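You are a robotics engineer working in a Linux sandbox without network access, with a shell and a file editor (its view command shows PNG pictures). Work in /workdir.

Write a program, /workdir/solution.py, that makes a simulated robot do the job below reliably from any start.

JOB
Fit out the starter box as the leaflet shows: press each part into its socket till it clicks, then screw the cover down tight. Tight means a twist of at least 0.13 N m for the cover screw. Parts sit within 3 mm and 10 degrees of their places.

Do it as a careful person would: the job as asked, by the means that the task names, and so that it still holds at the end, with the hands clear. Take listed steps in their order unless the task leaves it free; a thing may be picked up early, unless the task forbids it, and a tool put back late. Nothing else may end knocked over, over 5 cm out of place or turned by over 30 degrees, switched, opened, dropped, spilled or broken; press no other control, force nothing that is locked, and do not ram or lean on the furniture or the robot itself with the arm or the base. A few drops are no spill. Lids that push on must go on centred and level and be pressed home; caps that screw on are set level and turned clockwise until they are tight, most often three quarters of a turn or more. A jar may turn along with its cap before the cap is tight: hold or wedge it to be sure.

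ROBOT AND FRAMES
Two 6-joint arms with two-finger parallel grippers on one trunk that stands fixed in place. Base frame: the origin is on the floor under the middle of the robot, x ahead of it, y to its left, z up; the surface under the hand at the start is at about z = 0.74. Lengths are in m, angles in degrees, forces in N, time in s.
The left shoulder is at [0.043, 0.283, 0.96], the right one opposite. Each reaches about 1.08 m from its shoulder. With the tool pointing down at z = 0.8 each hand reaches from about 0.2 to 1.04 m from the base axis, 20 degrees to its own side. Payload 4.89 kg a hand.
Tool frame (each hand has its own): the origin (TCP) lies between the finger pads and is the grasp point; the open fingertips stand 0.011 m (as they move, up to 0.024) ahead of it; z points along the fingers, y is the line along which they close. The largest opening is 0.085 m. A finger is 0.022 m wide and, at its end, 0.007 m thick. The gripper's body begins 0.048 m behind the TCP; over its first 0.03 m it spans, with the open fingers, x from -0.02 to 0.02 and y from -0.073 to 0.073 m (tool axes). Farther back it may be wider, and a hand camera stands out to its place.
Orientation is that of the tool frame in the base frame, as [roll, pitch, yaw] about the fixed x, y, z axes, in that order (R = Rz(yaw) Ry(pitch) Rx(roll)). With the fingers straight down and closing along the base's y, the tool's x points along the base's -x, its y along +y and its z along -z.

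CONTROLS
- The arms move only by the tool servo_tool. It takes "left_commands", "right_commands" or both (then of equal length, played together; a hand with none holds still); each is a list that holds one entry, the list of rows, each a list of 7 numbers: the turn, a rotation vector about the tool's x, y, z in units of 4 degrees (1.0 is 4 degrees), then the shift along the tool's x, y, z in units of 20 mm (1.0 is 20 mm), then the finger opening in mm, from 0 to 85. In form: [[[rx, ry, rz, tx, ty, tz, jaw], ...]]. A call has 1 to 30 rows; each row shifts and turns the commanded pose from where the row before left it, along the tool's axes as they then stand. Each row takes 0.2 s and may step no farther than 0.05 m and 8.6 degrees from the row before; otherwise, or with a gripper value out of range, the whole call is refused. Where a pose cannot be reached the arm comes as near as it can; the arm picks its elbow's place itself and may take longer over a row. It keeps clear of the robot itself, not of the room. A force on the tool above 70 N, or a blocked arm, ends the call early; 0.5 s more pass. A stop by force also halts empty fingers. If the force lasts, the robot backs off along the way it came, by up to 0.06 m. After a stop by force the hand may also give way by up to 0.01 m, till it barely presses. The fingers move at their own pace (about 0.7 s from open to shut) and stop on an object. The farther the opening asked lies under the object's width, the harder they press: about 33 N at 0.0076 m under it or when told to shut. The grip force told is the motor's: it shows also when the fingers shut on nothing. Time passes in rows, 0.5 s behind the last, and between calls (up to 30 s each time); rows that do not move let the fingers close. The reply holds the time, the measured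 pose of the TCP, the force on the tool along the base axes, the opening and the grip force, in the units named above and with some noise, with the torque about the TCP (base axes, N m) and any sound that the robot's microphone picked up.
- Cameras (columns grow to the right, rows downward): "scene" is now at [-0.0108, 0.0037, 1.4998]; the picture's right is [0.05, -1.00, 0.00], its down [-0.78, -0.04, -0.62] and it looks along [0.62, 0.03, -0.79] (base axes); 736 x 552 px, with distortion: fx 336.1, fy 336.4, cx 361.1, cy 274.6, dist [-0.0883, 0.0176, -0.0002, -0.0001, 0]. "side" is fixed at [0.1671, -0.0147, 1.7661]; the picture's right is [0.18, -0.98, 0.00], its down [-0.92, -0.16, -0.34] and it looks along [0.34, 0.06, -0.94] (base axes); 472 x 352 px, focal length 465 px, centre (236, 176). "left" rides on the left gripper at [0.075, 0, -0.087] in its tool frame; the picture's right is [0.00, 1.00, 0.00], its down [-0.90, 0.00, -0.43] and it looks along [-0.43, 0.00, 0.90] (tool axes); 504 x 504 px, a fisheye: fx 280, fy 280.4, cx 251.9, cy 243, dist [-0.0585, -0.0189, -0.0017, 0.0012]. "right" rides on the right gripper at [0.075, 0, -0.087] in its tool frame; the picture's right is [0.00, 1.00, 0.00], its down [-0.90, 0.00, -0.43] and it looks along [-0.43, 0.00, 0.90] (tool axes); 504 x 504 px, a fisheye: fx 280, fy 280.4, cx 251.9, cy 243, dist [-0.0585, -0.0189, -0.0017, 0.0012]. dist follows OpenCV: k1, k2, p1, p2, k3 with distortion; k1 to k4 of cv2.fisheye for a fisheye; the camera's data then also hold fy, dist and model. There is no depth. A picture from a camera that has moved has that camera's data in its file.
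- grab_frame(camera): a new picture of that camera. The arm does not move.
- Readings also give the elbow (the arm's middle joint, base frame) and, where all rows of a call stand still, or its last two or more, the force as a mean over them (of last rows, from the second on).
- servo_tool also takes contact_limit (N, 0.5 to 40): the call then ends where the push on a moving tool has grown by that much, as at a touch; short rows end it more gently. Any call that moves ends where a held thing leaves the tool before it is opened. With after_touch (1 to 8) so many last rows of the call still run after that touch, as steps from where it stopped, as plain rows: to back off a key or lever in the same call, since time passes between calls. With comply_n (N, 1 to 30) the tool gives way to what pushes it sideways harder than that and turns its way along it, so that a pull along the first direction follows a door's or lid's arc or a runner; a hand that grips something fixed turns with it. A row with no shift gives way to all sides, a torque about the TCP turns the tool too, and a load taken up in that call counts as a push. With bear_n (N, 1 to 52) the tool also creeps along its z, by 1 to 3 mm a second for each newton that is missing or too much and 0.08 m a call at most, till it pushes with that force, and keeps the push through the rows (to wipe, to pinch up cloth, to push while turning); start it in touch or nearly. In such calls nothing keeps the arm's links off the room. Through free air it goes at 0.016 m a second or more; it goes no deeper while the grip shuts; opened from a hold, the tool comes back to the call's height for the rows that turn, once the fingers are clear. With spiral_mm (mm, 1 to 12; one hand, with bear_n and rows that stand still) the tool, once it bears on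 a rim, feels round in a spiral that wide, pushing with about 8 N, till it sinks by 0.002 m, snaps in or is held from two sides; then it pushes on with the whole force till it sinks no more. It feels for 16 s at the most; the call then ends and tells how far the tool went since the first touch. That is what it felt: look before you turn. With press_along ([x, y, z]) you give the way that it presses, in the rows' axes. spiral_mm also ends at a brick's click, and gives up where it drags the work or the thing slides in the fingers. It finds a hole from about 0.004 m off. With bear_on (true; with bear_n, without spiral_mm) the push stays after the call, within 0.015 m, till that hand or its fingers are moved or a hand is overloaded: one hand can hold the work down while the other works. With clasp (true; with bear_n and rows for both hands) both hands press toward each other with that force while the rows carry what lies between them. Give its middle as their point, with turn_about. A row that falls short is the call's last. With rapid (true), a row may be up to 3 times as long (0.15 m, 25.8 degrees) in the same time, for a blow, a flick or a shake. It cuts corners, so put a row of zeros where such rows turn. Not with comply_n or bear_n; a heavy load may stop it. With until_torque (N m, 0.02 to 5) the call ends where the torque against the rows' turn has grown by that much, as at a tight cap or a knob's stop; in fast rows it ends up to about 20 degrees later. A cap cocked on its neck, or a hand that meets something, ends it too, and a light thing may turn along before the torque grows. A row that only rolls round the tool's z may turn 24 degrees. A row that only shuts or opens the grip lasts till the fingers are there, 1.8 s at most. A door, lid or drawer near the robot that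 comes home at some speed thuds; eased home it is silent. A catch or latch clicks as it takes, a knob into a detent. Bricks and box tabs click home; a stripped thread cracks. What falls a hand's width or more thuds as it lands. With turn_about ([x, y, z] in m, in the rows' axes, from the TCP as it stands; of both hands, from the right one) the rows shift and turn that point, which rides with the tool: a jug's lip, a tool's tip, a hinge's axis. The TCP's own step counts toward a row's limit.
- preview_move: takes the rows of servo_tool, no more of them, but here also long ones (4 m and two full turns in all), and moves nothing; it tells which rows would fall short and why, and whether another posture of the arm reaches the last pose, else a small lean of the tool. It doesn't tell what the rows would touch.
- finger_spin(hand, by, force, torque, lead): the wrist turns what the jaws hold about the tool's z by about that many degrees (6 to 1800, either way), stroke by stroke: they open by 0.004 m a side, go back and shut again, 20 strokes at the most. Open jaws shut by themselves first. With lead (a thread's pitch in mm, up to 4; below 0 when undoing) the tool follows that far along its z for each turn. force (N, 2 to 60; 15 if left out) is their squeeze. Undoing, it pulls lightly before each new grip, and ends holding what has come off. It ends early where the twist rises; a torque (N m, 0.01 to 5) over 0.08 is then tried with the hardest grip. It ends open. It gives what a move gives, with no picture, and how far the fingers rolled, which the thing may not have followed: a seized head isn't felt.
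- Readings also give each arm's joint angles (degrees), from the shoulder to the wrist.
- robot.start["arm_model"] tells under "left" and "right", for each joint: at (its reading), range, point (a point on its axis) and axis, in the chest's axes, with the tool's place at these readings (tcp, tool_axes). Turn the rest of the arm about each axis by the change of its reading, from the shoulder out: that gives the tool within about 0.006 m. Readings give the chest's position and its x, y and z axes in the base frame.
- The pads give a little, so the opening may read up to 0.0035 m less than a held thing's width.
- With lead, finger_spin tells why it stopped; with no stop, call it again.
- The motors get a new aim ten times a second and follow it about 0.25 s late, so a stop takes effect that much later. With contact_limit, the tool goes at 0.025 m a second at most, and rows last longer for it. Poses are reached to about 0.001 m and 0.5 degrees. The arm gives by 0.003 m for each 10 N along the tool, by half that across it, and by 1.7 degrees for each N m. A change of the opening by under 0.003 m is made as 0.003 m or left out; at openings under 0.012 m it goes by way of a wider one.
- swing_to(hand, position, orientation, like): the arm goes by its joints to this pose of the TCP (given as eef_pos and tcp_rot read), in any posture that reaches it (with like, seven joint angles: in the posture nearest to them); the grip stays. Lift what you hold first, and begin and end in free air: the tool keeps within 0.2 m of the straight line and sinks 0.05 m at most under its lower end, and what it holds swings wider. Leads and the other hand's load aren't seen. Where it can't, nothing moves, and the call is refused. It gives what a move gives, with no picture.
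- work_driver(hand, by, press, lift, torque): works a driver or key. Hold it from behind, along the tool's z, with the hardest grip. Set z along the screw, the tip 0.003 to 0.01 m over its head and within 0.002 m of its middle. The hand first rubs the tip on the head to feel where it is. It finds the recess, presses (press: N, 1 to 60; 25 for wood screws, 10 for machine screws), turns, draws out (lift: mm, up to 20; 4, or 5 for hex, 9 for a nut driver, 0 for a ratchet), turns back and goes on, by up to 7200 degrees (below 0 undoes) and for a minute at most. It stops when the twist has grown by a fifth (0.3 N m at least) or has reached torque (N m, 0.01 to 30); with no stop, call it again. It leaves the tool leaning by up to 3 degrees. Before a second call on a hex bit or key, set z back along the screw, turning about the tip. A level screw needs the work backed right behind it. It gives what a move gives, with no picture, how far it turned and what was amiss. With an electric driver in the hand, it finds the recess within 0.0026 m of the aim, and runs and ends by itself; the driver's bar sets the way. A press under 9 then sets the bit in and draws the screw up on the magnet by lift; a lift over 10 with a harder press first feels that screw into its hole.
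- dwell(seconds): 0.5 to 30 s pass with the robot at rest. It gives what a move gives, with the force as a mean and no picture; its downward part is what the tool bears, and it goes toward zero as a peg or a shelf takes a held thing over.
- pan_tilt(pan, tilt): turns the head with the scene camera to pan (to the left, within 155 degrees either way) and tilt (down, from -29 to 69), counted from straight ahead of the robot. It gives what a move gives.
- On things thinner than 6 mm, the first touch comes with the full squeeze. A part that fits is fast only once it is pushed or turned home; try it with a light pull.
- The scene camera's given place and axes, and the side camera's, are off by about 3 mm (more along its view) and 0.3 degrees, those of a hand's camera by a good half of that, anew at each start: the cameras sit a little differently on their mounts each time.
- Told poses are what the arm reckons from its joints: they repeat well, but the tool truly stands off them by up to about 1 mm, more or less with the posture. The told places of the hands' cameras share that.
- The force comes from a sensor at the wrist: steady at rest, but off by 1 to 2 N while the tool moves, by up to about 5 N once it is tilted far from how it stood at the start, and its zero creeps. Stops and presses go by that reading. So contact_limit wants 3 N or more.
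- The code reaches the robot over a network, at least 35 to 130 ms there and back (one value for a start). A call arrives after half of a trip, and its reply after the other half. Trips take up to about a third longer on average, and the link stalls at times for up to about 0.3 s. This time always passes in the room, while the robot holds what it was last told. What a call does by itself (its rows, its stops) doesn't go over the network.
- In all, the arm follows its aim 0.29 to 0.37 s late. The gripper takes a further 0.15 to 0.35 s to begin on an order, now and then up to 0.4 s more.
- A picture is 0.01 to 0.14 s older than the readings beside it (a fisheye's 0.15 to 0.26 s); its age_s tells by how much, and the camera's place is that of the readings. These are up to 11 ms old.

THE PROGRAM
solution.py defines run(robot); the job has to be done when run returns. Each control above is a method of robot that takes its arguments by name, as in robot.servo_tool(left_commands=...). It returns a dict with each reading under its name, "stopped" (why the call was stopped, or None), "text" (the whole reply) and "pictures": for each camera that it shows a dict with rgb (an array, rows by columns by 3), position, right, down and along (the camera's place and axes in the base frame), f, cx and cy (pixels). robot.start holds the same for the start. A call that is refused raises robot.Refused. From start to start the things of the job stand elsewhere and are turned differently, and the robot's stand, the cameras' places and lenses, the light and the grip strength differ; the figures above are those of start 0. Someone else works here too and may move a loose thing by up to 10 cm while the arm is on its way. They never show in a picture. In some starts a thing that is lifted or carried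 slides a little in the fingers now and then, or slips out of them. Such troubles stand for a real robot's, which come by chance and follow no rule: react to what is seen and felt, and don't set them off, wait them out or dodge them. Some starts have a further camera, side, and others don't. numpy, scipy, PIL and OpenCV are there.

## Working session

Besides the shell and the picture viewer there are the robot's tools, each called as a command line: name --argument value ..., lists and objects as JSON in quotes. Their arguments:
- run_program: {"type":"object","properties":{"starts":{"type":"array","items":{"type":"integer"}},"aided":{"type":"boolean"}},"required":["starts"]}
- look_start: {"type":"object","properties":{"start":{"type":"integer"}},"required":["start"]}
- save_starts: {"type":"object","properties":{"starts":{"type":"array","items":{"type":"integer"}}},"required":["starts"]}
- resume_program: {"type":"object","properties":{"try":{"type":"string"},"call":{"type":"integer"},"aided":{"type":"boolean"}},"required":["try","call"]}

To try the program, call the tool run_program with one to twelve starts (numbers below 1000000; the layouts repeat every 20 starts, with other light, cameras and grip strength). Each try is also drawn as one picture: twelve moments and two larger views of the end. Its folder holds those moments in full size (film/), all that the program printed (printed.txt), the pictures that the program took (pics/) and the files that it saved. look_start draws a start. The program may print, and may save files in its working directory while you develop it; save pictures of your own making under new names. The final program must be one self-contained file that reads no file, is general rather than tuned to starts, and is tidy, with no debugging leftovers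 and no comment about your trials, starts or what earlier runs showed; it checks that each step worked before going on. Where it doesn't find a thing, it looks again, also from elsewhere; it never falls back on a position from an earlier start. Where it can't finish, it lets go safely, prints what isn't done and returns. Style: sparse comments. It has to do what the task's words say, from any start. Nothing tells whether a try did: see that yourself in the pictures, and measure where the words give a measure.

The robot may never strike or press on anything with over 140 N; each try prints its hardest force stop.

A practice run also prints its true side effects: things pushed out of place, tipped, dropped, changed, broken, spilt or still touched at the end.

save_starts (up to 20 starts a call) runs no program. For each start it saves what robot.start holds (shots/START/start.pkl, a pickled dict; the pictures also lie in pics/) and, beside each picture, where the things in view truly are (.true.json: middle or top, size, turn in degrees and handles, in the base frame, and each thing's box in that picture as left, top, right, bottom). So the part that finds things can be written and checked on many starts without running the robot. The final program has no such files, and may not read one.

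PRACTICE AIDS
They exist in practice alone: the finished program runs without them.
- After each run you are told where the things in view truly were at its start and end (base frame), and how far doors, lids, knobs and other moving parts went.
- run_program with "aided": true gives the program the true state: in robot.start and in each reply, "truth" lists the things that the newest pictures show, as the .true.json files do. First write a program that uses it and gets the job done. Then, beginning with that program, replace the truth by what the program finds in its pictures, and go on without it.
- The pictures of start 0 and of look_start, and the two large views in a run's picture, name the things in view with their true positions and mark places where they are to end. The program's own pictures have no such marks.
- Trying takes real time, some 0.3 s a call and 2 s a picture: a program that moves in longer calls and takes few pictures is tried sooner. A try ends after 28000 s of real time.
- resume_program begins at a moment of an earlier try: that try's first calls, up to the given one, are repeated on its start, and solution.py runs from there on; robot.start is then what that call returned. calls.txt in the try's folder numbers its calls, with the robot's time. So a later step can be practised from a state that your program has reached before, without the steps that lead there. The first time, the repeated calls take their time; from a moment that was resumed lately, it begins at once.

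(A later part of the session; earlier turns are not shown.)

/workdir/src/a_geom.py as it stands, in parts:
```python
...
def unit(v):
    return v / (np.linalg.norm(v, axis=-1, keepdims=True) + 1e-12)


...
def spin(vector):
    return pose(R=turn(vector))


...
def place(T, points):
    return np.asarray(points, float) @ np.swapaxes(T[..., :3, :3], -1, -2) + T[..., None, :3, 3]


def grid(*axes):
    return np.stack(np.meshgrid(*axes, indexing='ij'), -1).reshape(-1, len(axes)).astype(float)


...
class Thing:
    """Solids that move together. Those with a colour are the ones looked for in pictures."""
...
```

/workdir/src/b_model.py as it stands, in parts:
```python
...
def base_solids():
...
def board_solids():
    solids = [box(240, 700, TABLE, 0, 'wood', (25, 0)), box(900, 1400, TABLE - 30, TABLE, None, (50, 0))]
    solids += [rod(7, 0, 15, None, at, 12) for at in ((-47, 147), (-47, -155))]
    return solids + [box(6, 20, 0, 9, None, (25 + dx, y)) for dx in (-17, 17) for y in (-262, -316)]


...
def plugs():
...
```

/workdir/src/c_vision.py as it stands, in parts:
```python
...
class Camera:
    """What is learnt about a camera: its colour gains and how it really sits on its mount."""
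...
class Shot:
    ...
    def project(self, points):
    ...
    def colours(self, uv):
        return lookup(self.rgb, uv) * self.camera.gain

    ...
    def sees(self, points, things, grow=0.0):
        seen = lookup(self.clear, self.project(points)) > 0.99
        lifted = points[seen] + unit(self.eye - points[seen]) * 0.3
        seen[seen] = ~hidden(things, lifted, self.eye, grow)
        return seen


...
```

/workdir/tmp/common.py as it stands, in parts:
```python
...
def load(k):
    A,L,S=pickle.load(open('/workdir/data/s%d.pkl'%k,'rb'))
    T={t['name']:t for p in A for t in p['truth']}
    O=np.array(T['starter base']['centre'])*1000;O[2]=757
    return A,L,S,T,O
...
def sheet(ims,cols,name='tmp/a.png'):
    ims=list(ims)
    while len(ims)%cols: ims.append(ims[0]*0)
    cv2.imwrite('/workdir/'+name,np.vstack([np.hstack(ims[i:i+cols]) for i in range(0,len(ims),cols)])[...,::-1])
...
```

```bash
cd /workdir && cat src/c_vision.py src/d_find.py tmp/common.py tmp/t2.py tmp/both.sh
```

```text
# ---------------------------------------------------------------- pictures

# name: (colour in full light, deepest shade, gloss)
PAINTS = {
    'wood': ((240, 195, 128), 0.3, 10), 'table': ((132, 161, 126), 0.15, 6), 'pcb': ((56, 103, 65), 0.3, 21),
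    'red': ((248, 64, 54), 0.22, 32), 'yellow': ((280, 222, 35), 0.2, 45), 'green': ((86, 181, 88), 0.2, 26),
    'orange': ((272, 144, 36), 0.22, 24), 'blue': ((64, 110, 190), 0.22, 22), 'brass': ((228, 172, 60), 0.3, 24),
    'cream': ((284, 260, 209), 0.6, 12), 'white': ((275, 259, 235), 0.35, 18), 'grey': ((118, 116, 112), 0.3, 18),
    'black': ((73, 70, 64), 0.3, 18)}
GROUNDS = {'wood': (200, 165, 110), 'table': (118, 146, 118)}


def paint_tables():
    """For each paint, how well each of 64 x 64 x 64 colours speaks for it."""
    density, n = {}, 200000
    for name, (colour, deepest, gloss) in PAINTS.items():
        shade = RNG.uniform(deepest, 1, (n, 1))
        bounce = np.exp((1 - shade) * RNG.random((n, 2)) @ [[0.17, 0, -0.28], [-0.14, 0, -0.1]])
        rgb = (shade * colour * bounce + RNG.exponential(gloss, (n, 1)) * (1, 0.96, 0.88)) * RNG.normal(1, 0.02, (n, 3))
        counts = np.bincount(np.clip(rgb / 5, 0, 63).astype(int) @ (4096, 64, 1), minlength=64 ** 3)
        density[name] = gaussian_filter(counts.reshape(64, 64, 64) / n, 0.5).ravel()
    rival = {name: d * (1.5 if name in GROUNDS else 0.15) for name, d in density.items()}
    total = sum(rival.values()) + 1e-6
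    return {name: np.float32(d / (d + total - rival[name])) for name, d in density.items()}


PAINT_TABLES = paint_tables()


class Camera:
    """What is learnt about a camera: its colour gains and how it really sits on its mount."""

    def __init__(self):
        self.gain, self.mount = np.ones(3, np.float32), np.eye(4)


class Shot:
    def __init__(self, picture, camera, fingers=None):
        """fingers: None for a fixed camera, else whether the hand's fingers are wide open."""
        u, _, vt = np.linalg.svd(np.array([picture['right'], picture['down'], picture['along']], float).T)
        self.told, self.camera = pose(np.array(picture['position']) * 1000, u @ vt), camera
        self.focal = np.array([picture['f'], picture.get('fy', picture['f'])], np.float32)
        self.centre = np.array([picture['cx'], picture['cy']], np.float32)
        self.dist, self.fisheye = [float(k) for k in picture.get('dist', [0] * 4)], picture.get('model') == 'fisheye'
        self.rgb = cv2.GaussianBlur(picture['rgb'].astype(np.float32), (0, 0), 0.6)
        self.clear = np.zeros(self.rgb.shape[:2], np.float32)
        self.clear[2:-2, 2:-2] = 1
        if fingers is not None:
            v, u = np.indices(self.clear.shape)
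            x, y = abs(u - self.centre[0]) / self.focal[0], (v - self.centre[1]) / self.focal[1]
            between = (x < 0.3) & (y + 0.9 * x < 0.74) & (y < 0.55) & fingers
            self.clear *= (np.hypot(x, y) < 0.92) & ((y < 0.12) | between)
        self.maps = {}

    @property
    def T(self):
        return self.told @ self.camera.mount

    @property
    def eye(self):
        return self.T[:3, 3]

    def project(self, points):
        T, k = self.T.astype(points.dtype), self.dist
        q = (points - T[:3, 3]) @ T[:3, :3]
        r = np.sqrt(q[..., 0] ** 2 + q[..., 1] ** 2) + 1e-6
        a = np.minimum(np.arctan2(r, q[..., 2]), 1.2) if self.fisheye else np.minimum(r / np.maximum(q[..., 2], 1), 2)
        a2 = a * a
        a = a * (1 + a2 * (k[0] + a2 * (k[1] + (a2 * (k[2] + a2 * k[3]) if self.fisheye else 0))))
        return q[..., :2] * (a / r)[..., None] * self.focal + self.centre

    def colours(self, uv):
        return lookup(self.rgb, uv) * self.camera.gain

    def paint(self, name, blur=0):
        """How likely each pixel shows that paint; 0 where the hand or the lens's rim is."""
        if (name, blur) not in self.maps:
            if blur:
                image = cv2.GaussianBlur(self.paint(name), (0, 0), blur)
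            else:
                cells = np.minimum(self.rgb * self.camera.gain / 5, 63).astype(np.int32)
                image = PAINT_TABLES[name][cells[..., 0] * 4096 + cells[..., 1] * 64 + cells[..., 2]] * self.clear
            self.maps[name, blur] = image
        return self.maps[name, blur]

    def ridges(self, blur):
        if blur not in self.maps:
            slope = np.sqrt(sum((cv2.Sobel(self.rgb * self.camera.gain, -1, dx, 1 - dx) ** 2).sum(2) for dx in (0, 1))) / 8
            self.maps[blur] = cv2.GaussianBlur(slope / (slope + 14) * self.clear, (0, 0), blur)
        return self.maps[blur]

    def sees(self, points, things, grow=0.0):
        seen = lookup(self.clear, self.project(points)) > 0.99
        lifted = points[seen] + unit(self.eye - points[seen]) * 0.3
        seen[seen] = ~hidden(things, lifted, self.eye, grow)
        return seen


def lookup(image, uv):
    flat = np.asarray(uv, np.float32).reshape(-1, 2)
    padded = np.zeros((len(flat) // 256 + 1, 256, 2), np.float32)
    padded.reshape(-1, 2)[:len(flat)] = flat
    values = cv2.remap(image, padded, None, cv2.INTER_LINEAR)
    return values.reshape((-1,) + image.shape[2:])[:len(flat)].reshape(uv.shape[:-1] + image.shape[2:])


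def balance(shots, points, things, paint):
    """Set the camera's gains so that these points of a known surface get its colour."""
    seen = np.vstack([lookup(s.rgb, s.project(points[s.sees(points, things)])) for s in shots])
    if len(seen) > 20:
        shots[0].camera.gain = np.float32(GROUNDS[paint] / np.median(seen, 0))
        for shot in shots:
            shot.maps.clear()


def coverage(thing, shots, poses, blur):
    """For each pose, how well the thing's colours fill its outline, from about -1 to 1."""
    score, area = np.zeros(len(poses)), 0
    for colour, points, normals in thing.patches():
        points = place(poses, points).astype(np.float32)
        for shot in shots:
            towards = np.einsum('nij,ni->nj', poses[:, :3, :3], unit(shot.eye - poses[:, :3, 3]))
            values = lookup(2 * shot.paint(colour, blur) - shot.clear, shot.project(points))
            score += (np.maximum(towards @ normals.T, 0) * values).sum(1)
            area += np.linalg.norm(normals, axis=1).sum() / 4
    return score / area


def outlining(thing, shots, poses, blur):
    """For each pose, how much contrast there is along the thing's outline."""
    wire, score = thing.wire(max(5, thing.size / 12)), 0
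    for shot in shots:
        towards = np.einsum('nij,ni->nj', poses[:, :3, :3], unit(shot.eye - poses[:, :3, 3]))
        i, k = np.nonzero((towards @ wire[:, 2].T) * (towards @ wire[:, 3].T) < 0)
        points = np.einsum('nij,nj->ni', poses[i, :3, :3], wire[k, 0]) + poses[i, :3, 3]
        values, lengths = lookup(shot.ridges(blur), shot.project(points.astype(np.float32))), np.linalg.norm(wire[k, 1], axis=1)
        score += np.bincount(i, values * lengths, len(poses)) / (np.bincount(i, lengths, len(poses)) + 1e-6)
    return score / len(shots)


def climb(thing, shots, others, poses, spread, keep, rounds):
    """Improve the best of these poses by random steps of that spread. Best first."""
    def merit(poses, blur):
        sunk = -gap(others, place(poses, thing.solids[0].corners[::1 + len(thing.solids[0].corners) // 24]), 0).min(1)
        return coverage(thing, shots, poses, blur) + 2 * outlining(thing, shots, poses, blur) - 0.04 * np.maximum(sunk - 2, 0)

    poses = poses[np.argsort(-merit(poses, 2))[:keep]]
    for scale in np.geomspace(1, 0.15, rounds):
        steps = RNG.normal(size=(len(poses), 20, 6)) * spread * scale * (RNG.random((len(poses), 20, 6)) < 0.6)
        steps[:, 0] = 0
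        tries = nudged(poses[:, None], steps)
        scores = merit(tries.reshape(-1, 4, 4), 2 if scale > 0.5 else 1).reshape(len(poses), -1)
        poses = tries[np.arange(len(poses)), scores.argmax(1)]
    return poses[np.argsort(-scores.max(1))]


def visible_edges(thing, shot, others):
    wire = thing.wire(max(2, thing.size / 40))
    points, (along, a, b) = place(thing.T, wire[:, 0]), np.moveaxis(wire[:, 1:] @ thing.T[:3, :3].T, 1, 0)
    towards = unit(shot.eye - points)
    fa, fb = (a * towards).sum(1), (b * towards).sum(1)
    keep = (fa * fb < 0) | ((np.minimum(fa, fb) > 0.2) & ((a * b).sum(1) < 0.5))
    keep[keep] = shot.sees(points[keep] + unit(a + b)[keep] * 0.2, [thing]) & shot.sees(points[keep], others, -1)
    return points[keep], unit(along[keep])


def edge_offsets(shot, points, along, reach):
    """How many pixels off the nearest strong edge is, how strong, and how it moves with the point."""
    uv = shot.project(points)
    tangent = unit(shot.project(points + along * 0.1) - uv)
    normal = tangent[:, ::-1] * (1, -1)
    steps = np.arange(-reach - 1.5, reach + 1.6, 0.5)
    line = uv[:, None] + steps[:, None] * normal[:, None]
    profile = sum(shot.colours(line + k * tangent[:, None]) for k in (-1.2, 0, 1.2)) / 3
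    slope = np.linalg.norm(profile[:, 4:] - profile[:, :-4], axis=2) / 2
    before, here, after = slope[:, :-2], slope[:, 1:-1], slope[:, 2:]
    steps = steps[3:-3]
    merit = np.sqrt(here) * ((here >= before) & (here > after)) * np.exp(-(steps / reach) ** 2)
    at = np.arange(len(points)), merit.argmax(1)
    fine = 0.25 * (after - before)[at] / np.maximum((2 * here - before - after)[at], 1e-6)
    strength = np.clip((here[at] - 3) / 10, 0, 1) * (merit[at] > 0)
    moves = np.stack([((shot.project(points + 0.1 * e) - uv) * normal).sum(1) * 10 for e in np.eye(3)], 1)
    return steps[at[1]] + np.clip(fine, -0.25, 0.25), strength, moves


def refine(thing, shots, others, spread, reaches=(4, 3, 2, 2), calibrate=False):
    """Move the thing, and with calibrate the camera's mount, till its edges lie on those in the shots.

    spread is how far each of the six pose values may be off. Returns the share of edges that match.
    """
    sigma = np.r_[spread, np.array([3, 3, 3, 0.3, 0.3, 0.3]) * calibrate]
    total, share = np.zeros(12), 0
    for reach in reaches:
        rows = []
        for shot in shots:
            points, along = visible_edges(thing, shot, others)
            if len(points):
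                offset, strength, moves = edge_offsets(shot, points, along, reach)
                R = shot.T[:3, :3]
                rows.append(np.c_[offset, strength, moves, np.radians(np.cross(points - thing.T[:3, 3], moves)),
                                  -moves @ R, -np.radians(np.cross(points - shot.eye, moves)) @ R])
        if sum(len(r) for r in rows) < 12:
            return 0
        rows = np.vstack(rows)
        offset, strength, J = rows[:, 0], rows[:, 1], rows[:, 2:] * sigma
        step = np.zeros(12)
        for _ in range(5):
            weight = strength / (1 + ((offset - J @ step) / (0.25 * reach)) ** 2)
            step = np.linalg.solve(J.T * weight @ J + np.eye(12), J.T * weight @ offset - total)
        total += step
        share = np.mean(np.sqrt(strength) * np.exp(-((offset - J @ step) / 0.8) ** 2))
        thing.T = nudged(thing.T, (step * sigma)[:6])
        if calibrate:
            shots[0].camera.mount = shots[0].camera.mount @ nudged(np.eye(4), (step * sigma)[6:])
    return share


def filling(thing, shot, others):
    """How much of the thing shows in the shot, and how much of that has its colour."""
    shown = right = whole = 0
    for colour, points, normals in thing.patches():
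        points = place(thing.T, points)
        weight = (normals @ thing.T[:3, :3].T * unit(shot.eye - points)).sum(1)
        points, weight = points[weight > 0], weight[weight > 0]
        seen = weight * (shot.sees(points, [thing]) & shot.sees(points, others, -1))
        whole, shown = whole + weight.sum(), shown + seen.sum()
        right += seen @ lookup(shot.paint(colour), shot.project(points))
    return shown / whole, right / max(shown, 1e-6)


# ---------------------------------------------------------------- finding things

FLAT = np.array([1, 1, 0, 0, 0, 1])
ANY_TURN = Rotation.random(500, random_state=1).as_matrix()
RESTING = (turn(np.arange(0, 180, 15)[:, None, None] * Z) @ turn([0 * X, 90 * X, 90 * Y])).reshape(-1, 3, 3)


def match(thing, shots, others):
    """How much of what shows of the thing has its colour; None if too little shows."""
    shown, right = np.array([filling(thing, s, others) for s in shots]).T
    return shown @ right / shown.sum() if shown.sum() > 0.5 else None


def levelling(part, R):
    """The least turn (a vector, degrees) that lets the part rest on a flat top."""
    ups = [R[:, 2], unit(Z - R[2, 2] * R[:, 2])] if part.round else list(R.T)
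    up = max(ups, key=lambda u: abs(u[2]))
    return unit(np.cross(up * np.sign(up[2]), Z)) * np.degrees(np.arccos(min(1, abs(up[2]))))


def fit(part, shots, others, near):
    """Fit the part's whole pose near a point. Returns how well it fits, from 0 to 1."""
    body = part.body
    shots = sorted((s for s in shots if s.sees(near[None], others, -3)[0]), key=lambda s: np.linalg.norm(s.eye - near))[:6]
    if len(shots) < 2:
        return 0
    level = climb(body, shots, others, pose(near, RESTING), np.array([6, 6, 6, 0, 0, 0]), 3, 5)
    level = [climb(body, shots, others, pose(level[0, :3, 3], RESTING[k::3]), np.array([3, 3, 3, 0, 0, 10]), 2, 9)[0] for k in range(3)]
    free = climb(body, shots, others, pose(level[0][:3, 3] + RNG.normal(0, 3, (len(ANY_TURN), 3)), ANY_TURN), np.array([4, 4, 4, 14, 14, 14]), 10, 14)
    results = []
    for T in level + list(free):
        corners = place(T, body.solids[0].corners)
        if len(results) < 7 and all(gap([Thing('', body.solids, U)], corners).max() > 1.5 for _, U in results):
            body.T = T
            share = refine(body, shots, others, [3, 3, 3, 6, 6, 6])
            clearance = gap(others, place(body.T, body.shell())).min()
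            likely = np.exp(-max(0, abs(clearance) - 2) / 8) * (1 if np.linalg.norm(levelling(part, body.T[:3, :3])) < 5 else 0.9)
            results.append((share * np.sqrt(match(body, shots, others) or 0) * likely, body.T))
    filled = coverage(body, shots, np.array([T for _, T in results]), 1)
    quality, part.T = results[np.argmax([q for q, _ in results] + 1.0 * filled)]
    return quality


def spots(part, shots, others, area):
    """Places in the area (x, y, z axes of a grid) where all shots show the part's colour, likeliest first."""
    points = grid(*area).astype(np.float32)
    votes = seen = 0
    for shot in shots:
        uv = shot.project(points)
        votes, seen = votes + lookup(shot.paint(part.solids[0].colour, 2.5), uv), seen + lookup(shot.clear, uv)
    score, room = (votes / np.maximum(seen, 2)) ** 2, part.half.min() - 3
    score[score > 0.05] *= gap(others, points[score > 0.05], room + 1) > room
    score = score.reshape([len(a) for a in area])
    score = (score - 0.7 * gaussian_filter(score.max(2), 5)[..., None]).ravel()
    keep = np.flatnonzero(score > 0.08)
    found = []
    while len(keep) and len(found) < 6:
        found.append(points[keep[score[keep].argmax()]].astype(float))
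        keep = keep[np.linalg.norm(points[keep] - found[-1], axis=1) > 30]
    return found


def search(part, shots, others, area):
    best = 0, None
    for near in spots(part, shots, others, area):
        best = max(best, (fit(part, shots, others, near), part.T), key=lambda r: r[0])
        if best[0] > 0.5:
            break
    part.T = best[1]
    return best[0]

import pickle,sys,time,os
exec(''.join(open('/workdir/src/'+f).read() for f in sorted(os.listdir('/workdir/src')) if f[0] in os.environ.get('MODS','abcd')))
np.set_printoptions(linewidth=200,suppress=True,precision=2)
def load(k):
    A,L,S=pickle.load(open('/workdir/data/s%d.pkl'%k,'rb'))
    T={t['name']:t for p in A for t in p['truth']}
    O=np.array(T['starter base']['centre'])*1000;O[2]=757
    return A,L,S,T,O
def crop(shot,c,size,n,things=(),others=()):
    z=unit(c-shot.eye); x=unit(np.cross(z,Z+1e-3*X)); y=np.cross(z,x)
    u=(np.arange(n)-n/2+.5)*size/n
    im=np.clip(shot.colours(shot.project(c+u[None,:,None]*x+u[:,None,None]*y)),0,255).astype(np.uint8).copy()
    for t in things:
        P,_=visible_edges(t,shot,[o for o in others if o is not t])
        d=P-shot.eye; q=shot.eye+d*((c-shot.eye)@z/(d@z))[:,None]-c
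        for a,b in zip(q@x,q@y): cv2.circle(im,(int((a/size*n+n/2-.5)*16),int((b/size*n+n/2-.5)*16)),12,(255,0,255),-1,cv2.LINE_AA,4)
    return im
def sheet(ims,cols,name='tmp/a.png'):
    ims=list(ims)
    while len(ims)%cols: ims.append(ims[0]*0)
    cv2.imwrite('/workdir/'+name,np.vstack([np.hstack(ims[i:i+cols]) for i in range(0,len(ims),cols)])[...,::-1])
def label(im,s):
    return cv2.putText(np.ascontiguousarray(im),str(s),(3,14),0,0.45,(0,255,255),1)
exec(open('tmp/common.py').read())
cals=pickle.load(open('tmp/cals.pkl','rb')); G={**pickle.load(open('tmp/gt0.pkl','rb')),**pickle.load(open('tmp/gt10.pkl','rb'))}
ims=[]; res={}; Q={}
for k in map(int,sys.argv[1:]):
    A,L,S,T,O=load(k); s='%2d'%k; t0=time.time()
    cam=Camera(); cam.mount,cam.gain,B=cals[k,0]
    base=Thing('base',base_solids(),B); board=Thing('board',board_solids(),B)
    shots=[Shot(p,cam,True) for p in A[4:11]]
    lf=T['starter box leaflet']; leaf=Thing('leaflet',LEAFLET,pose(np.r_[np.array(lf['centre'][:2])*1000,740],turn(Z*(lf['yaw']+90))))
    others=[base,board,leaf]
    area=[O[0]+np.arange(-260,260,6),O[1]+np.arange(-480,300,6),O[2]+np.arange(-9,30,9)]
    P={p.name:p for p in plugs()}
    for n in ['green jumper','yellow jumper','red jumper','relay','surge module','air switch','capacitor','breaker']:
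        t=P[n]; q=search(t,shots,others,area)
        if t.T is None: s+=' %s LOST'%n; continue
        e=gap([Thing('',t.solids[:1],G[k,n])],place(t.T,t.solids[0].corners),300).max(); Q.setdefault(n,[]).append(q)
        if e>2.2:
            s+=' | %s %.2f %.1f'%(n[:3],q,e)
            c=G[k,n][:3,3]; v=sorted((x for x in shots if x.sees(c[None],[])[0]),key=lambda x:np.linalg.norm(x.eye-c)); t.body.T=t.T
            ims.append(label(np.hstack([crop(x,c,75,120,[t.body],others) for x in (v*4)[:4]]),'%d %d'%(k,len(v))))
        others.append(t)
    print(s,'%.0fs'%(time.time()-t0),flush=True)
for n in Q: print(n,np.sort(Q[n]))
if ims: sheet(ims,4,'tmp/g%s.png'%sys.argv[1])
export OMP_NUM_THREADS=1 OPENBLAS_NUM_THREADS=1; python $1 0 1 2 3 4 5 6 7 8 9 > tmp/o1 2>&1 & python $1 10 11 12 13 14 15 16 17 18 19 >tmp/o2 2>&1; wait; cat tmp/o1 tmp/o2
python -c "
import cv2,numpy as np
cv2.imwrite('tmp/a.png',np.vstack([cv2.imread('tmp/g0.png'),cv2.imread('tmp/g10.png')]))"
```

View /workdir/start0/pics/000_scene.png

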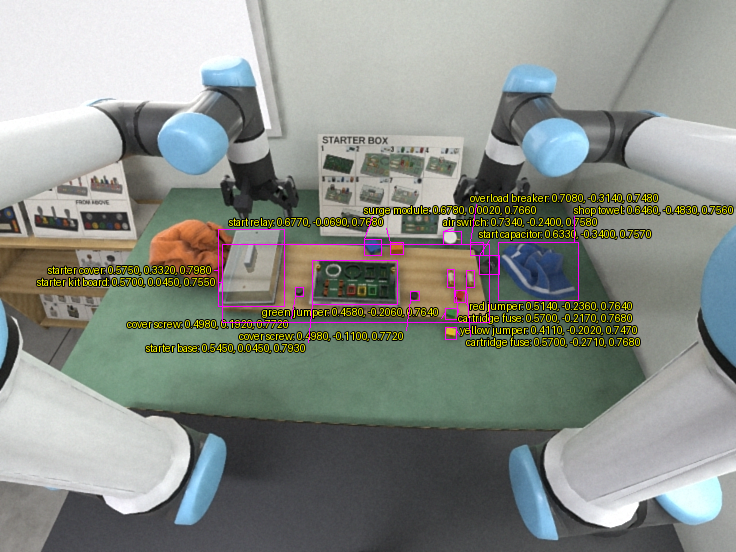

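```bash
cd /workdir && cat dev/lib1.py dev/e7.py dev/e6.py dev/e4.py; ls runs/009_start2 runs/009_start2/film
```

```text
import numpy as np, cv2, pickle, time
from scipy.spatial.transform import Rotation as Rot

def rpy(a): return Rot.from_euler('xyz', a, degrees=True).as_matrix()
def rv(v): return cv2.Rodrigues(np.asarray(v,float))[0]
def Rz(a): return rv([0,0,np.radians(a)])
def Ry(a): return rv([0,np.radians(a),0])
def Rx(a): return rv([np.radians(a),0,0])
def unit(v): return v/np.linalg.norm(v,axis=-1,keepdims=True)
DOWN=np.diag([-1.,1,-1]); UP=np.array([0,0,1.])
CAM_P=np.array([0.075,0,-0.087])
CAM_R=np.array([[0,1,0],[-0.9026,0,-0.4305],[-0.4305,0,0.9026]]).T
def tip(w): return 0.0243-0.055+np.sqrt(0.055**2-(w/2-0.0066)**2)

class Arm:
    def __init__(s,robot,side):
        s.r=robot; s.side=side; s.take(robot.start); s.jaw=min(85,s.w*1000); s.cp=s.p.copy(); s.cR=s.R.copy()
        s.root=np.array(robot.start['arm_model'][side]['point'][0])+robot.start['chest position']; s.sg=1 if side=='right' else -1
        s.pics=[]
    def take(s,o):
        s.o=o; s.p=np.array(o[s.side+'_eef_pos']); s.R=rpy(o[s.side+'_tcp_rot']); s.w=o[s.side+'_gripper_width']
        s.f=np.array(o[s.side+'_wrist_force']); s.q=o[s.side+'_joint angles']; s.t=np.array(o[s.side+'_ft_torque'])
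    def link(s,p,z):
        W=p-0.242*z-s.root; th=np.arctan2(W[1],W[0])-s.sg*np.arcsin(0.127/np.hypot(W[0],W[1]))
        return unit(np.cross(z,[-np.sin(th),np.cos(th),0]))
    def twist(s,p,R):
        a=s.link(p,R[:,2]); return np.arctan2(a@R[:,1],-a@R[:,0])
    def path(s,p,R,step=0.04,ang=8):
        t0,t1=s.twist(s.cp,s.cR),s.twist(p,R)
        n=max(1,int(np.ceil(np.linalg.norm(p-s.cp)/step)))
        while True:
            out=[]
            for u in np.arange(1,n+1)/n:
                q=s.cp+u*(p-s.cp); z=unit(s.cR[:,2]*(1-u)+R[:,2]*u); a=s.link(q,z); b=np.cross(z,a); t=t0+u*(t1-t0)
                x=-a*np.cos(t)-b*np.sin(t); out.append((q,np.array([x,np.cross(z,x),z]).T))
            Rs=[s.cR]+[o[1] for o in out]
            m=max(np.degrees(np.linalg.norm(cv2.Rodrigues(a.T@b)[0])) for a,b in zip(Rs,Rs[1:]))
            if m<=ang: return out
            n=max(n+1,int(n*m/ang))
    def run(s,poses,jaw=None,**k):
        jaw=s.jaw if jaw is None else jaw
        for i in range(0,len(poses),30):
            rows=[]
            for p,R in poses[i:i+30]:
                rows.append([float(v) for v in (*np.degrees(Rot.from_matrix(s.cR.T@R).as_rotvec())/4,*(s.cR.T@(p-s.cp)/0.02),jaw)]); s.cp,s.cR=p,R
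            o=s.r.servo_tool(**{s.side+'_commands':[rows]},**k); s.take(o); s.jaw=jaw
            if o['stopped'] or k.get('bear_n'):
                s.cp=s.p.copy(); break
        return o
    def go(s,p,R=None,jaw=None,step=0.04,ang=8,still=0,**k):
        R=s.cR if R is None else R; p=np.array(p,float)
        if not k and np.linalg.norm(s.p-s.cp)>0.01: print('off',s.p-s.cp)
        return s.run(s.path(p,R,step,ang)+[(p,R)]*still,jaw,**k)
    def fix(s):
        s.take(s.r.dwell(seconds=0.5)); p,R=s.cp,s.cR; s.cp,s.cR=s.p.copy(),s.R.copy(); s.go(p,R,still=2)
    def stay(s,n=1,jaw=None,**k): return s.run([(s.cp,s.cR)]*n,jaw,**k)
    def up(s,z,**k): return s.go([s.cp[0],s.cp[1],z],**k)
    def pic(s,tag='',cam=None):
        cam=cam or s.side
        o=s.r.grab_frame(camera=cam); p=o['pictures'][cam]; p.update(tag=tag,tp=s.p.copy(),tR=s.R.copy(),w=s.w,truth=o.get('truth')); s.pics.append(p); return p
    def say(s,tag,O=np.zeros(3)):
        o=s.o; extra={k:v for k,v in o.items() if not any(k.startswith(a) for a in('left','right','chest','head','text','pictures','truth','time','stopped in','stops')) and v}
        extra={k:(v[:60] if isinstance(v,str) else v) for k,v in extra.items()}
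        print(tag,np.round((s.p-O)*1000,1),'w',round(s.w*1000,1),'F',s.f,'T',s.t,extra or '')
    def cam_to(s,pos,target,down):
        z=np.asarray(target,float)-pos; z/=np.linalg.norm(z); y=down-z*np.dot(down,z); y/=np.linalg.norm(y)
        Rc=np.array([np.cross(y,z),y,z]).T; R=Rc@CAM_R.T
        return np.asarray(pos)-R@CAM_P,R
def run(robot):
    A=Arm(robot,'right'); L=Arm(robot,'left')
    T={t['name']:t for t in robot.start['truth']}
    O=np.array(T['starter cover']['centre'])-[0.025,0.245,0] if 'starter base' not in T else np.array(T['starter base']['centre']); O[2]=0.757
    def loc(x,y,z): return O+np.array([x,y,z])/1000
    def shot(A,tag,c,yaw,tilt=0):
        R=Rz(yaw)@DOWN@Ry(tilt); A.go(loc(*c)-R@CAM_P,R,still=3); A.pic(tag)
    shot(L,'cover',(-70,245,250),0); shot(L,'cover',(25,330,250),-90); shot(L,'cover',(25,150,250),90)
    shot(L,'base',(0,-30,190),90); shot(L,'base',(-110,0,170),0,-20); shot(L,'base',(0,40,190),-90); shot(L,'base',(0,0,190),0,25)
    L.go([0.38,O[1]+0.4,1.05],DOWN)
    shot(A,'base',(0,-30,190),90); shot(A,'base',(-110,0,170),0,-20); shot(A,'base',(0,40,190),-90); shot(A,'base',(0,0,190),0,25)
    for c,yaw in (((25,0,250),-90),((90,-60,250),0),((-110,-60,250),0),((-110,-330,250),0),((90,-330,250),0),((25,-400,250),90),((25,-200,250),90)): shot(A,'survey',c,yaw)
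    A.go([0.36,-0.42,1.05],DOWN,still=2); A.pic('scene','scene')
    pickle.dump((A.pics,L.pics,robot.start),open('e7.pkl','wb'))
def run(robot):
    A=Arm(robot,'right'); L=Arm(robot,'left')
    T={t['name']:t for t in robot.start['truth']}
    O=np.array(T['starter base']['centre']); O[2]=0.757
    def loc(x,y,z): return O+np.array([x,y,z])/1000
    def truth(A,n):
        p=A.pic(n); print('   ',[(np.round((np.array(t['centre'])-O)*1000).tolist(),t['yaw'],t['tilt']) for t in p['truth'] if t['name'] in (n,'starter base')])
    def pick(A,c,R,w,tz,z=0.88):
        A.go([c[0],c[1],z],R,jaw=w+14); A.go([c[0],c[1],tz+tip(w/1000)+0.01],still=1); A.fix(); A.up(tz+tip(w/1000),step=0.01,still=1); A.stay(2,jaw=0); A.say('grip',O); A.up(z,step=0.02); A.say('lifted',O)
        assert abs(A.w*1000-w)<4
    def txt(o): print([l for l in o['text'].split('\n') if not l.startswith(('left_','right_','chest','head','left joints','right joints'))])
    pick(L,loc(25,245,0),DOWN,18,0.757+0.065,0.757+0.089+0.09)
    truth(L,'starter cover')
    L.go(loc(1,1,89+90),Rz(-90)@DOWN,step=0.03,ang=6); L.go(loc(1,1,89+26),step=0.02,still=1); L.fix(); L.say('over',O); truth(L,'starter cover')
    L.go(loc(1,1,89+8),step=0.002,contact_limit=5); L.say('touch',O); truth(L,'starter cover')
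    o=L.stay(3,bear_n=15,spiral_mm=3); L.say('spiral',O); txt(o); truth(L,'starter cover')
    for i in range(0):
        L.up(L.cp[2]-0.0015,still=1); L.say('  push',O)
    L.cp=L.p.copy(); L.stay(1,jaw=30); L.up(0.93,still=1); truth(L,'starter cover')
    for B,y,ys,yaw in ((L,97,147,-90),(A,-97,-155,90)):
        pick(B,loc(-47,ys,0),Rz(yaw)@DOWN,22,0.757+0.019,0.90)
        B.stay(2); truth(B,'cover screw')
        B.go(loc(0,y,143)); B.go(loc(0,y,76+19-2+24+4),still=1); B.fix(); B.say('over',O); truth(B,'cover screw')
        B.go(loc(0,y,74+24),step=0.002,contact_limit=4); B.say('touch',O); truth(B,'cover screw')
        for i in range(4):
            o=robot.finger_spin(hand=B.side,by=360 if i<2 else 1800,force=15,torque=0.18,lead=1.0); B.take(o); B.say('spin',O); txt(o); truth(B,'cover screw')
            if o['stopped']: break
        B.cp,B.cR=B.p.copy(),B.R.copy(); B.jaw=30; B.up(0.95); B.go(loc(0,y*3,250),DOWN)
    pickle.dump((A.pics,L.pics),open('e6.pkl','wb'))
def run(robot):
    A=Arm(robot,'right'); L=Arm(robot,'left')
    T={t['name']:t for t in robot.start['truth']}
    O=np.array(T['starter base']['centre']); O[2]=0.757
    def loc(x,y,z): return O+np.array([x,y,z])/1000
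    L.go([0.45,0.5,1.05])
    def truth(n):
        p=A.pic(n); print('   ',[(np.round((np.array(t['centre'])-O)*1000).tolist(),t['yaw'],t['tilt']) for t in p['truth'] if t['name'] in (n,'starter base')])
    def pick(c,R,w,tz):
        A.go([c[0],c[1],0.88],R,jaw=w+14); A.go([c[0],c[1],tz+tip(w/1000)+0.01],still=1); A.fix(); A.up(tz+tip(w/1000),step=0.01,still=1); A.stay(2,jaw=0); A.say('grip',O); A.up(0.88); A.say('lifted',O)
        assert abs(A.w*1000-w)<4
    def ins(n,x,y,R,z0,w,spiral=None,F=25):
        A.go(loc(x,y,123),R); A.go(loc(x,y,z0+4),still=1); A.fix(); A.say('over',O); truth(n)
        A.go(loc(x,y,z0-12),step=0.002,contact_limit=5); A.say('touch',O)
        if spiral: A.stay(3,bear_n=F,spiral_mm=spiral); A.say('spiral',O)
        for i in range(14):
            A.up(A.cp[2]-0.0015,still=1); A.say('  push',O)
            if A.f[2]>32: break
        A.cp=A.p.copy(); A.stay(1,jaw=w+3); A.say('open',O); A.up(0.88,step=0.02,still=1); truth(n)
    pick(loc(25,-262,0),DOWN,14,0.768-0.005)
    ins('cartridge fuse',-15.3,58,Rz(90)@DOWN,24+7-5+24.3,14)
    pick(loc(25,-316,0),DOWN,14,0.768-0.005)
    ins('cartridge fuse',-44.6+1,58,Rz(90)@DOWN,24+7-5+24.3,14)
    t=T['green jumper']; pick(t['centre'],Rz(t['yaw']+180)@DOWN,20,0.74+0.012)
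    ins('green jumper',-34+1,-46+1,Rz(90)@DOWN,20+12+24.2,20,spiral=3)
    pickle.dump(A.pics,open('e4.pkl','wb'))
runs/009_start2:
calls.txt
e6.pkl
film
film.png
pics
printed.txt
solution.py

runs/009_start2/film:
00_0s.png
01_14s.png
02_21s.png
03_33s.png
04_44s.png
05_76s.png
06_170s.png
07_217s.png
08_242s.png
09_290s.png
10_353s.png
11_403s.png
```

```bash
cd /workdir && cat > tmp/v.py <<'E'
exec(open('tmp/common.py').read())
A,L,T=pickle.load(open('runs/007_start2/e5.pkl','rb'))
print([(p['tag']) for p in A])
sheet([A[i]['rgb'] for i in (0,1,2,3,8,9)],3)
E
python tmp/v.py; cat dev/e5.py; cat tmp/t9.py
```

```text
['overload breaker', 'overload breaker', 'overload breaker', 'overload breaker', 'start capacitor', 'start capacitor', 'start capacitor', 'start capacitor', 'start relay', 'start relay', 'start relay', 'start relay', 'green jumper', 'green jumper', 'green jumper', 'green jumper', 'yellow jumper', 'yellow jumper', 'yellow jumper', 'yellow jumper', 'red jumper', 'red jumper', 'red jumper', 'red jumper', 'surge module', 'surge module', 'surge module', 'surge module', 'air switch', 'air switch', 'air switch', 'air switch']
def run(robot):
    A=Arm(robot,'right'); L=Arm(robot,'left')
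    T={t['name']:t for t in robot.start['truth']}
    O=np.array(T['starter base']['centre']); O[2]=0.757
    c=np.array(T['starter cover']['centre'])
    for yaw,tilt in ((0,0),(0,-30),(0,25),(90,0),(90,-30),(-90,0),(-90,-30)):
        R=Rz(yaw)@DOWN@Ry(tilt); p=c+[0,0,0.02]-R@CAM_R[:,2]*0.2-R@CAM_P; p[2]=max(p[2],0.885)
        L.go(p,R,still=3); L.pic('cover')
    for yaw in (0,90,-90):
        L.go(O+[0,0.03,0.12],Rz(yaw)@DOWN,still=3); L.pic('base')
    L.go([0.45,0.5,1.05],DOWN)
    for n in ('overload breaker','start capacitor','start relay','green jumper','yellow jumper','red jumper','surge module','air switch'):
        c=np.array(T[n]['centre'])
        for yaw in (-135,-45,45,135):
            R=Rz(yaw)@DOWN@Ry(-15); p=c-R@CAM_R[:,2]*0.17-R@CAM_P; p[2]=max(p[2],0.83)
            A.go(p,R,still=3); A.pic(n)
    pickle.dump((A.pics,L.pics,T),open('e5.pkl','wb'))
exec(open('tmp/common.py').read())
cals=pickle.load(open('tmp/cals.pkl','rb'))
k=2
A,L,S,T,O=load(k); cam=Camera(); cam.mount,cam.gain,B=cals[k,1]
R,L2,_=pickle.load(open('runs/007_start2/e5.pkl','rb'))
shots=[Shot(p,cam,True) for p in L2[:7]]
cover=Thing('cover',[box(70,18,62,82,'white'),box(227,137,0,62,'white'),rod(4,62,62.1,'grey',(98,0),12),rod(4,62,62.1,'grey',(-98,0),12)],B@pose((25,245,0)))
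print(refine(cover,shots,[],[2,2,0,0,0,1]),cover.T[:3,3]-B[:3,3])
ims=[crop(shots[i],cover.T[:3,3]+[0,0,50],270,640,[cover]) for i in (0,2,3)]
cam=Camera(); cam.mount,cam.gain,B=cals[k,0]; shots=[Shot(p,cam,True) for p in A[:11]+R]
fuse=Thing('f',[rod(7,-12.5,12.5,'cream'),rod(7,12.5,25.5,'brass'),rod(7,-25.5,-12.5,'brass')],B@pose((25,-262,11),turn(90*Y)))
screw=Thing('s',[rod(11,-7,7,'black'),rod(3,-20,-7,'white',n=8)],B@pose((-47,-155,22)))
post=Thing('p',[rod(6.5,52,72,'brass',(0,-98)),rod(2.5,72,72.1,'black',(0,-98),12)],B.copy())
board=Thing('b',[box(6,20,0,9,'grey',(25+dx,-262)) for dx in(-17,17)]+[rod(7,0,15,'grey',(-47,-155))],B)
frame=Thing('b',[box(138,228,0,11,'white')],B)
small=[]
for t,c,sz in ((fuse,fuse.T[:3,3],75),(screw,screw.T[:3,3],50),(post,place(B,[[0,-98,55]])[0],70),(frame,place(B,[[-60,-105,5]])[0],70)):
    sh=sorted((s for s in shots if s.sees(c[None],[])[0]),key=lambda s:np.linalg.norm(s.eye-c))[:6]
    U=t.T.copy(); print(refine(t,sh,[],[1,1,1,0,0,0]) if t is not frame else 0,t.T[:3,3]-U[:3,3])
    small+=[crop(s,c,sz,320,[t,board],[t,board]) for s in sh]
cv2.imwrite('tmp/a.png',np.vstack([np.hstack(ims)]+[np.hstack(small[i:i+6]) for i in range(0,24,6)])[...,::-1])
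```

View /workdir/tmp/a.png

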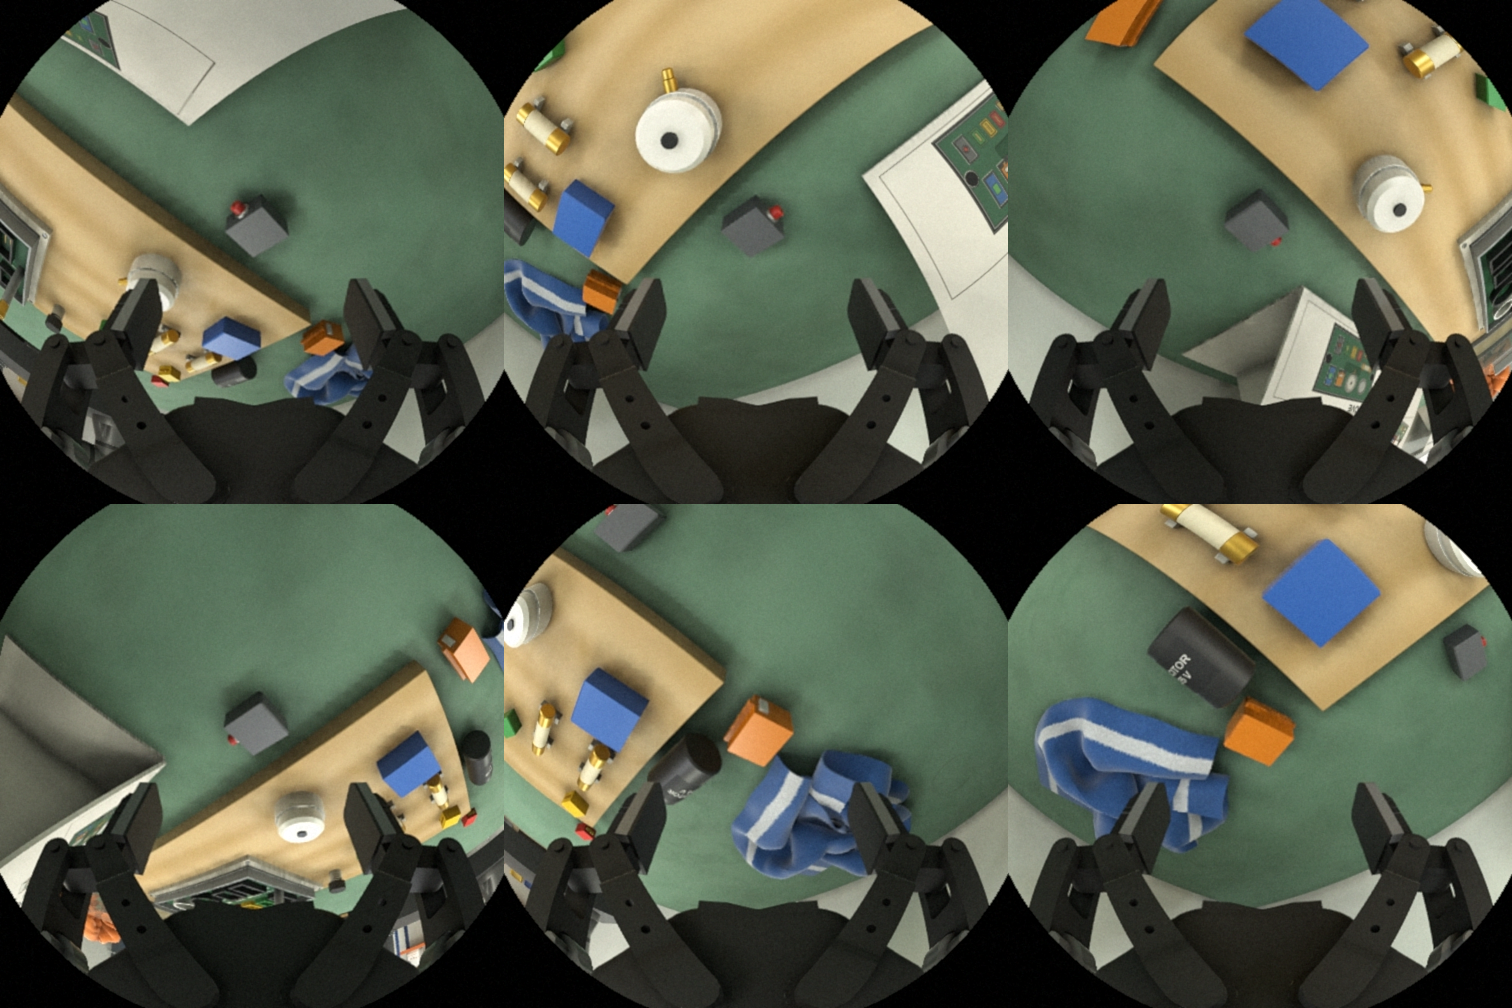

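```bash
cd /workdir && cat > tmp/v.py <<'E'
exec(open('tmp/common.py').read())
cals=pickle.load(open('tmp/cals.pkl','rb')); G={**pickle.load(open('tmp/gt0.pkl','rb')),**pickle.load(open('tmp/gt10.pkl','rb'))}
rows=[]
for k in range(20):
    A,L,S,T,O=load(k); cam=Camera(); cam.mount,cam.gain,B=cals[k,0]
    shots=[Shot(p,cam,True) for p in A[:11]]
    P=plugs()
    for p in P: p.T=G[k,p.name]
    others=[Thing('base',base_solids(),B),Thing('board',board_solids(),B)]
    row=[]
    for p in P:
        for f in (0,180):
            U=p.T@spin(f*X); c=place(U,[[0,0,p.half[2]+.3]])
            best=max(shots,key=lambda s:s.sees(c,others+[q for q in P if q is not p])[0]*(unit(s.eye-c[0])@U[:3,2])/np.linalg.norm(s.eye-c[0]))
            u=np.linspace(-1,1,56)*(p.half[:2].max()+3)
            im=np.clip(best.colours(best.project(place(U,grid(u,u,[p.half[2]])))),0,255).reshape(56,56,3).astype(np.uint8)
            if unit(best.eye-c[0])@U[:3,2]<0.15: im*=0
            row.append(im)
    rows.append(np.hstack(row))
im=np.hstack([np.vstack(rows[:10]),np.vstack(rows[10:])])
cv2.imwrite('tmp/a.png',im[...,::-1])
E
python tmp/v.py
```

```text
(no output)
```

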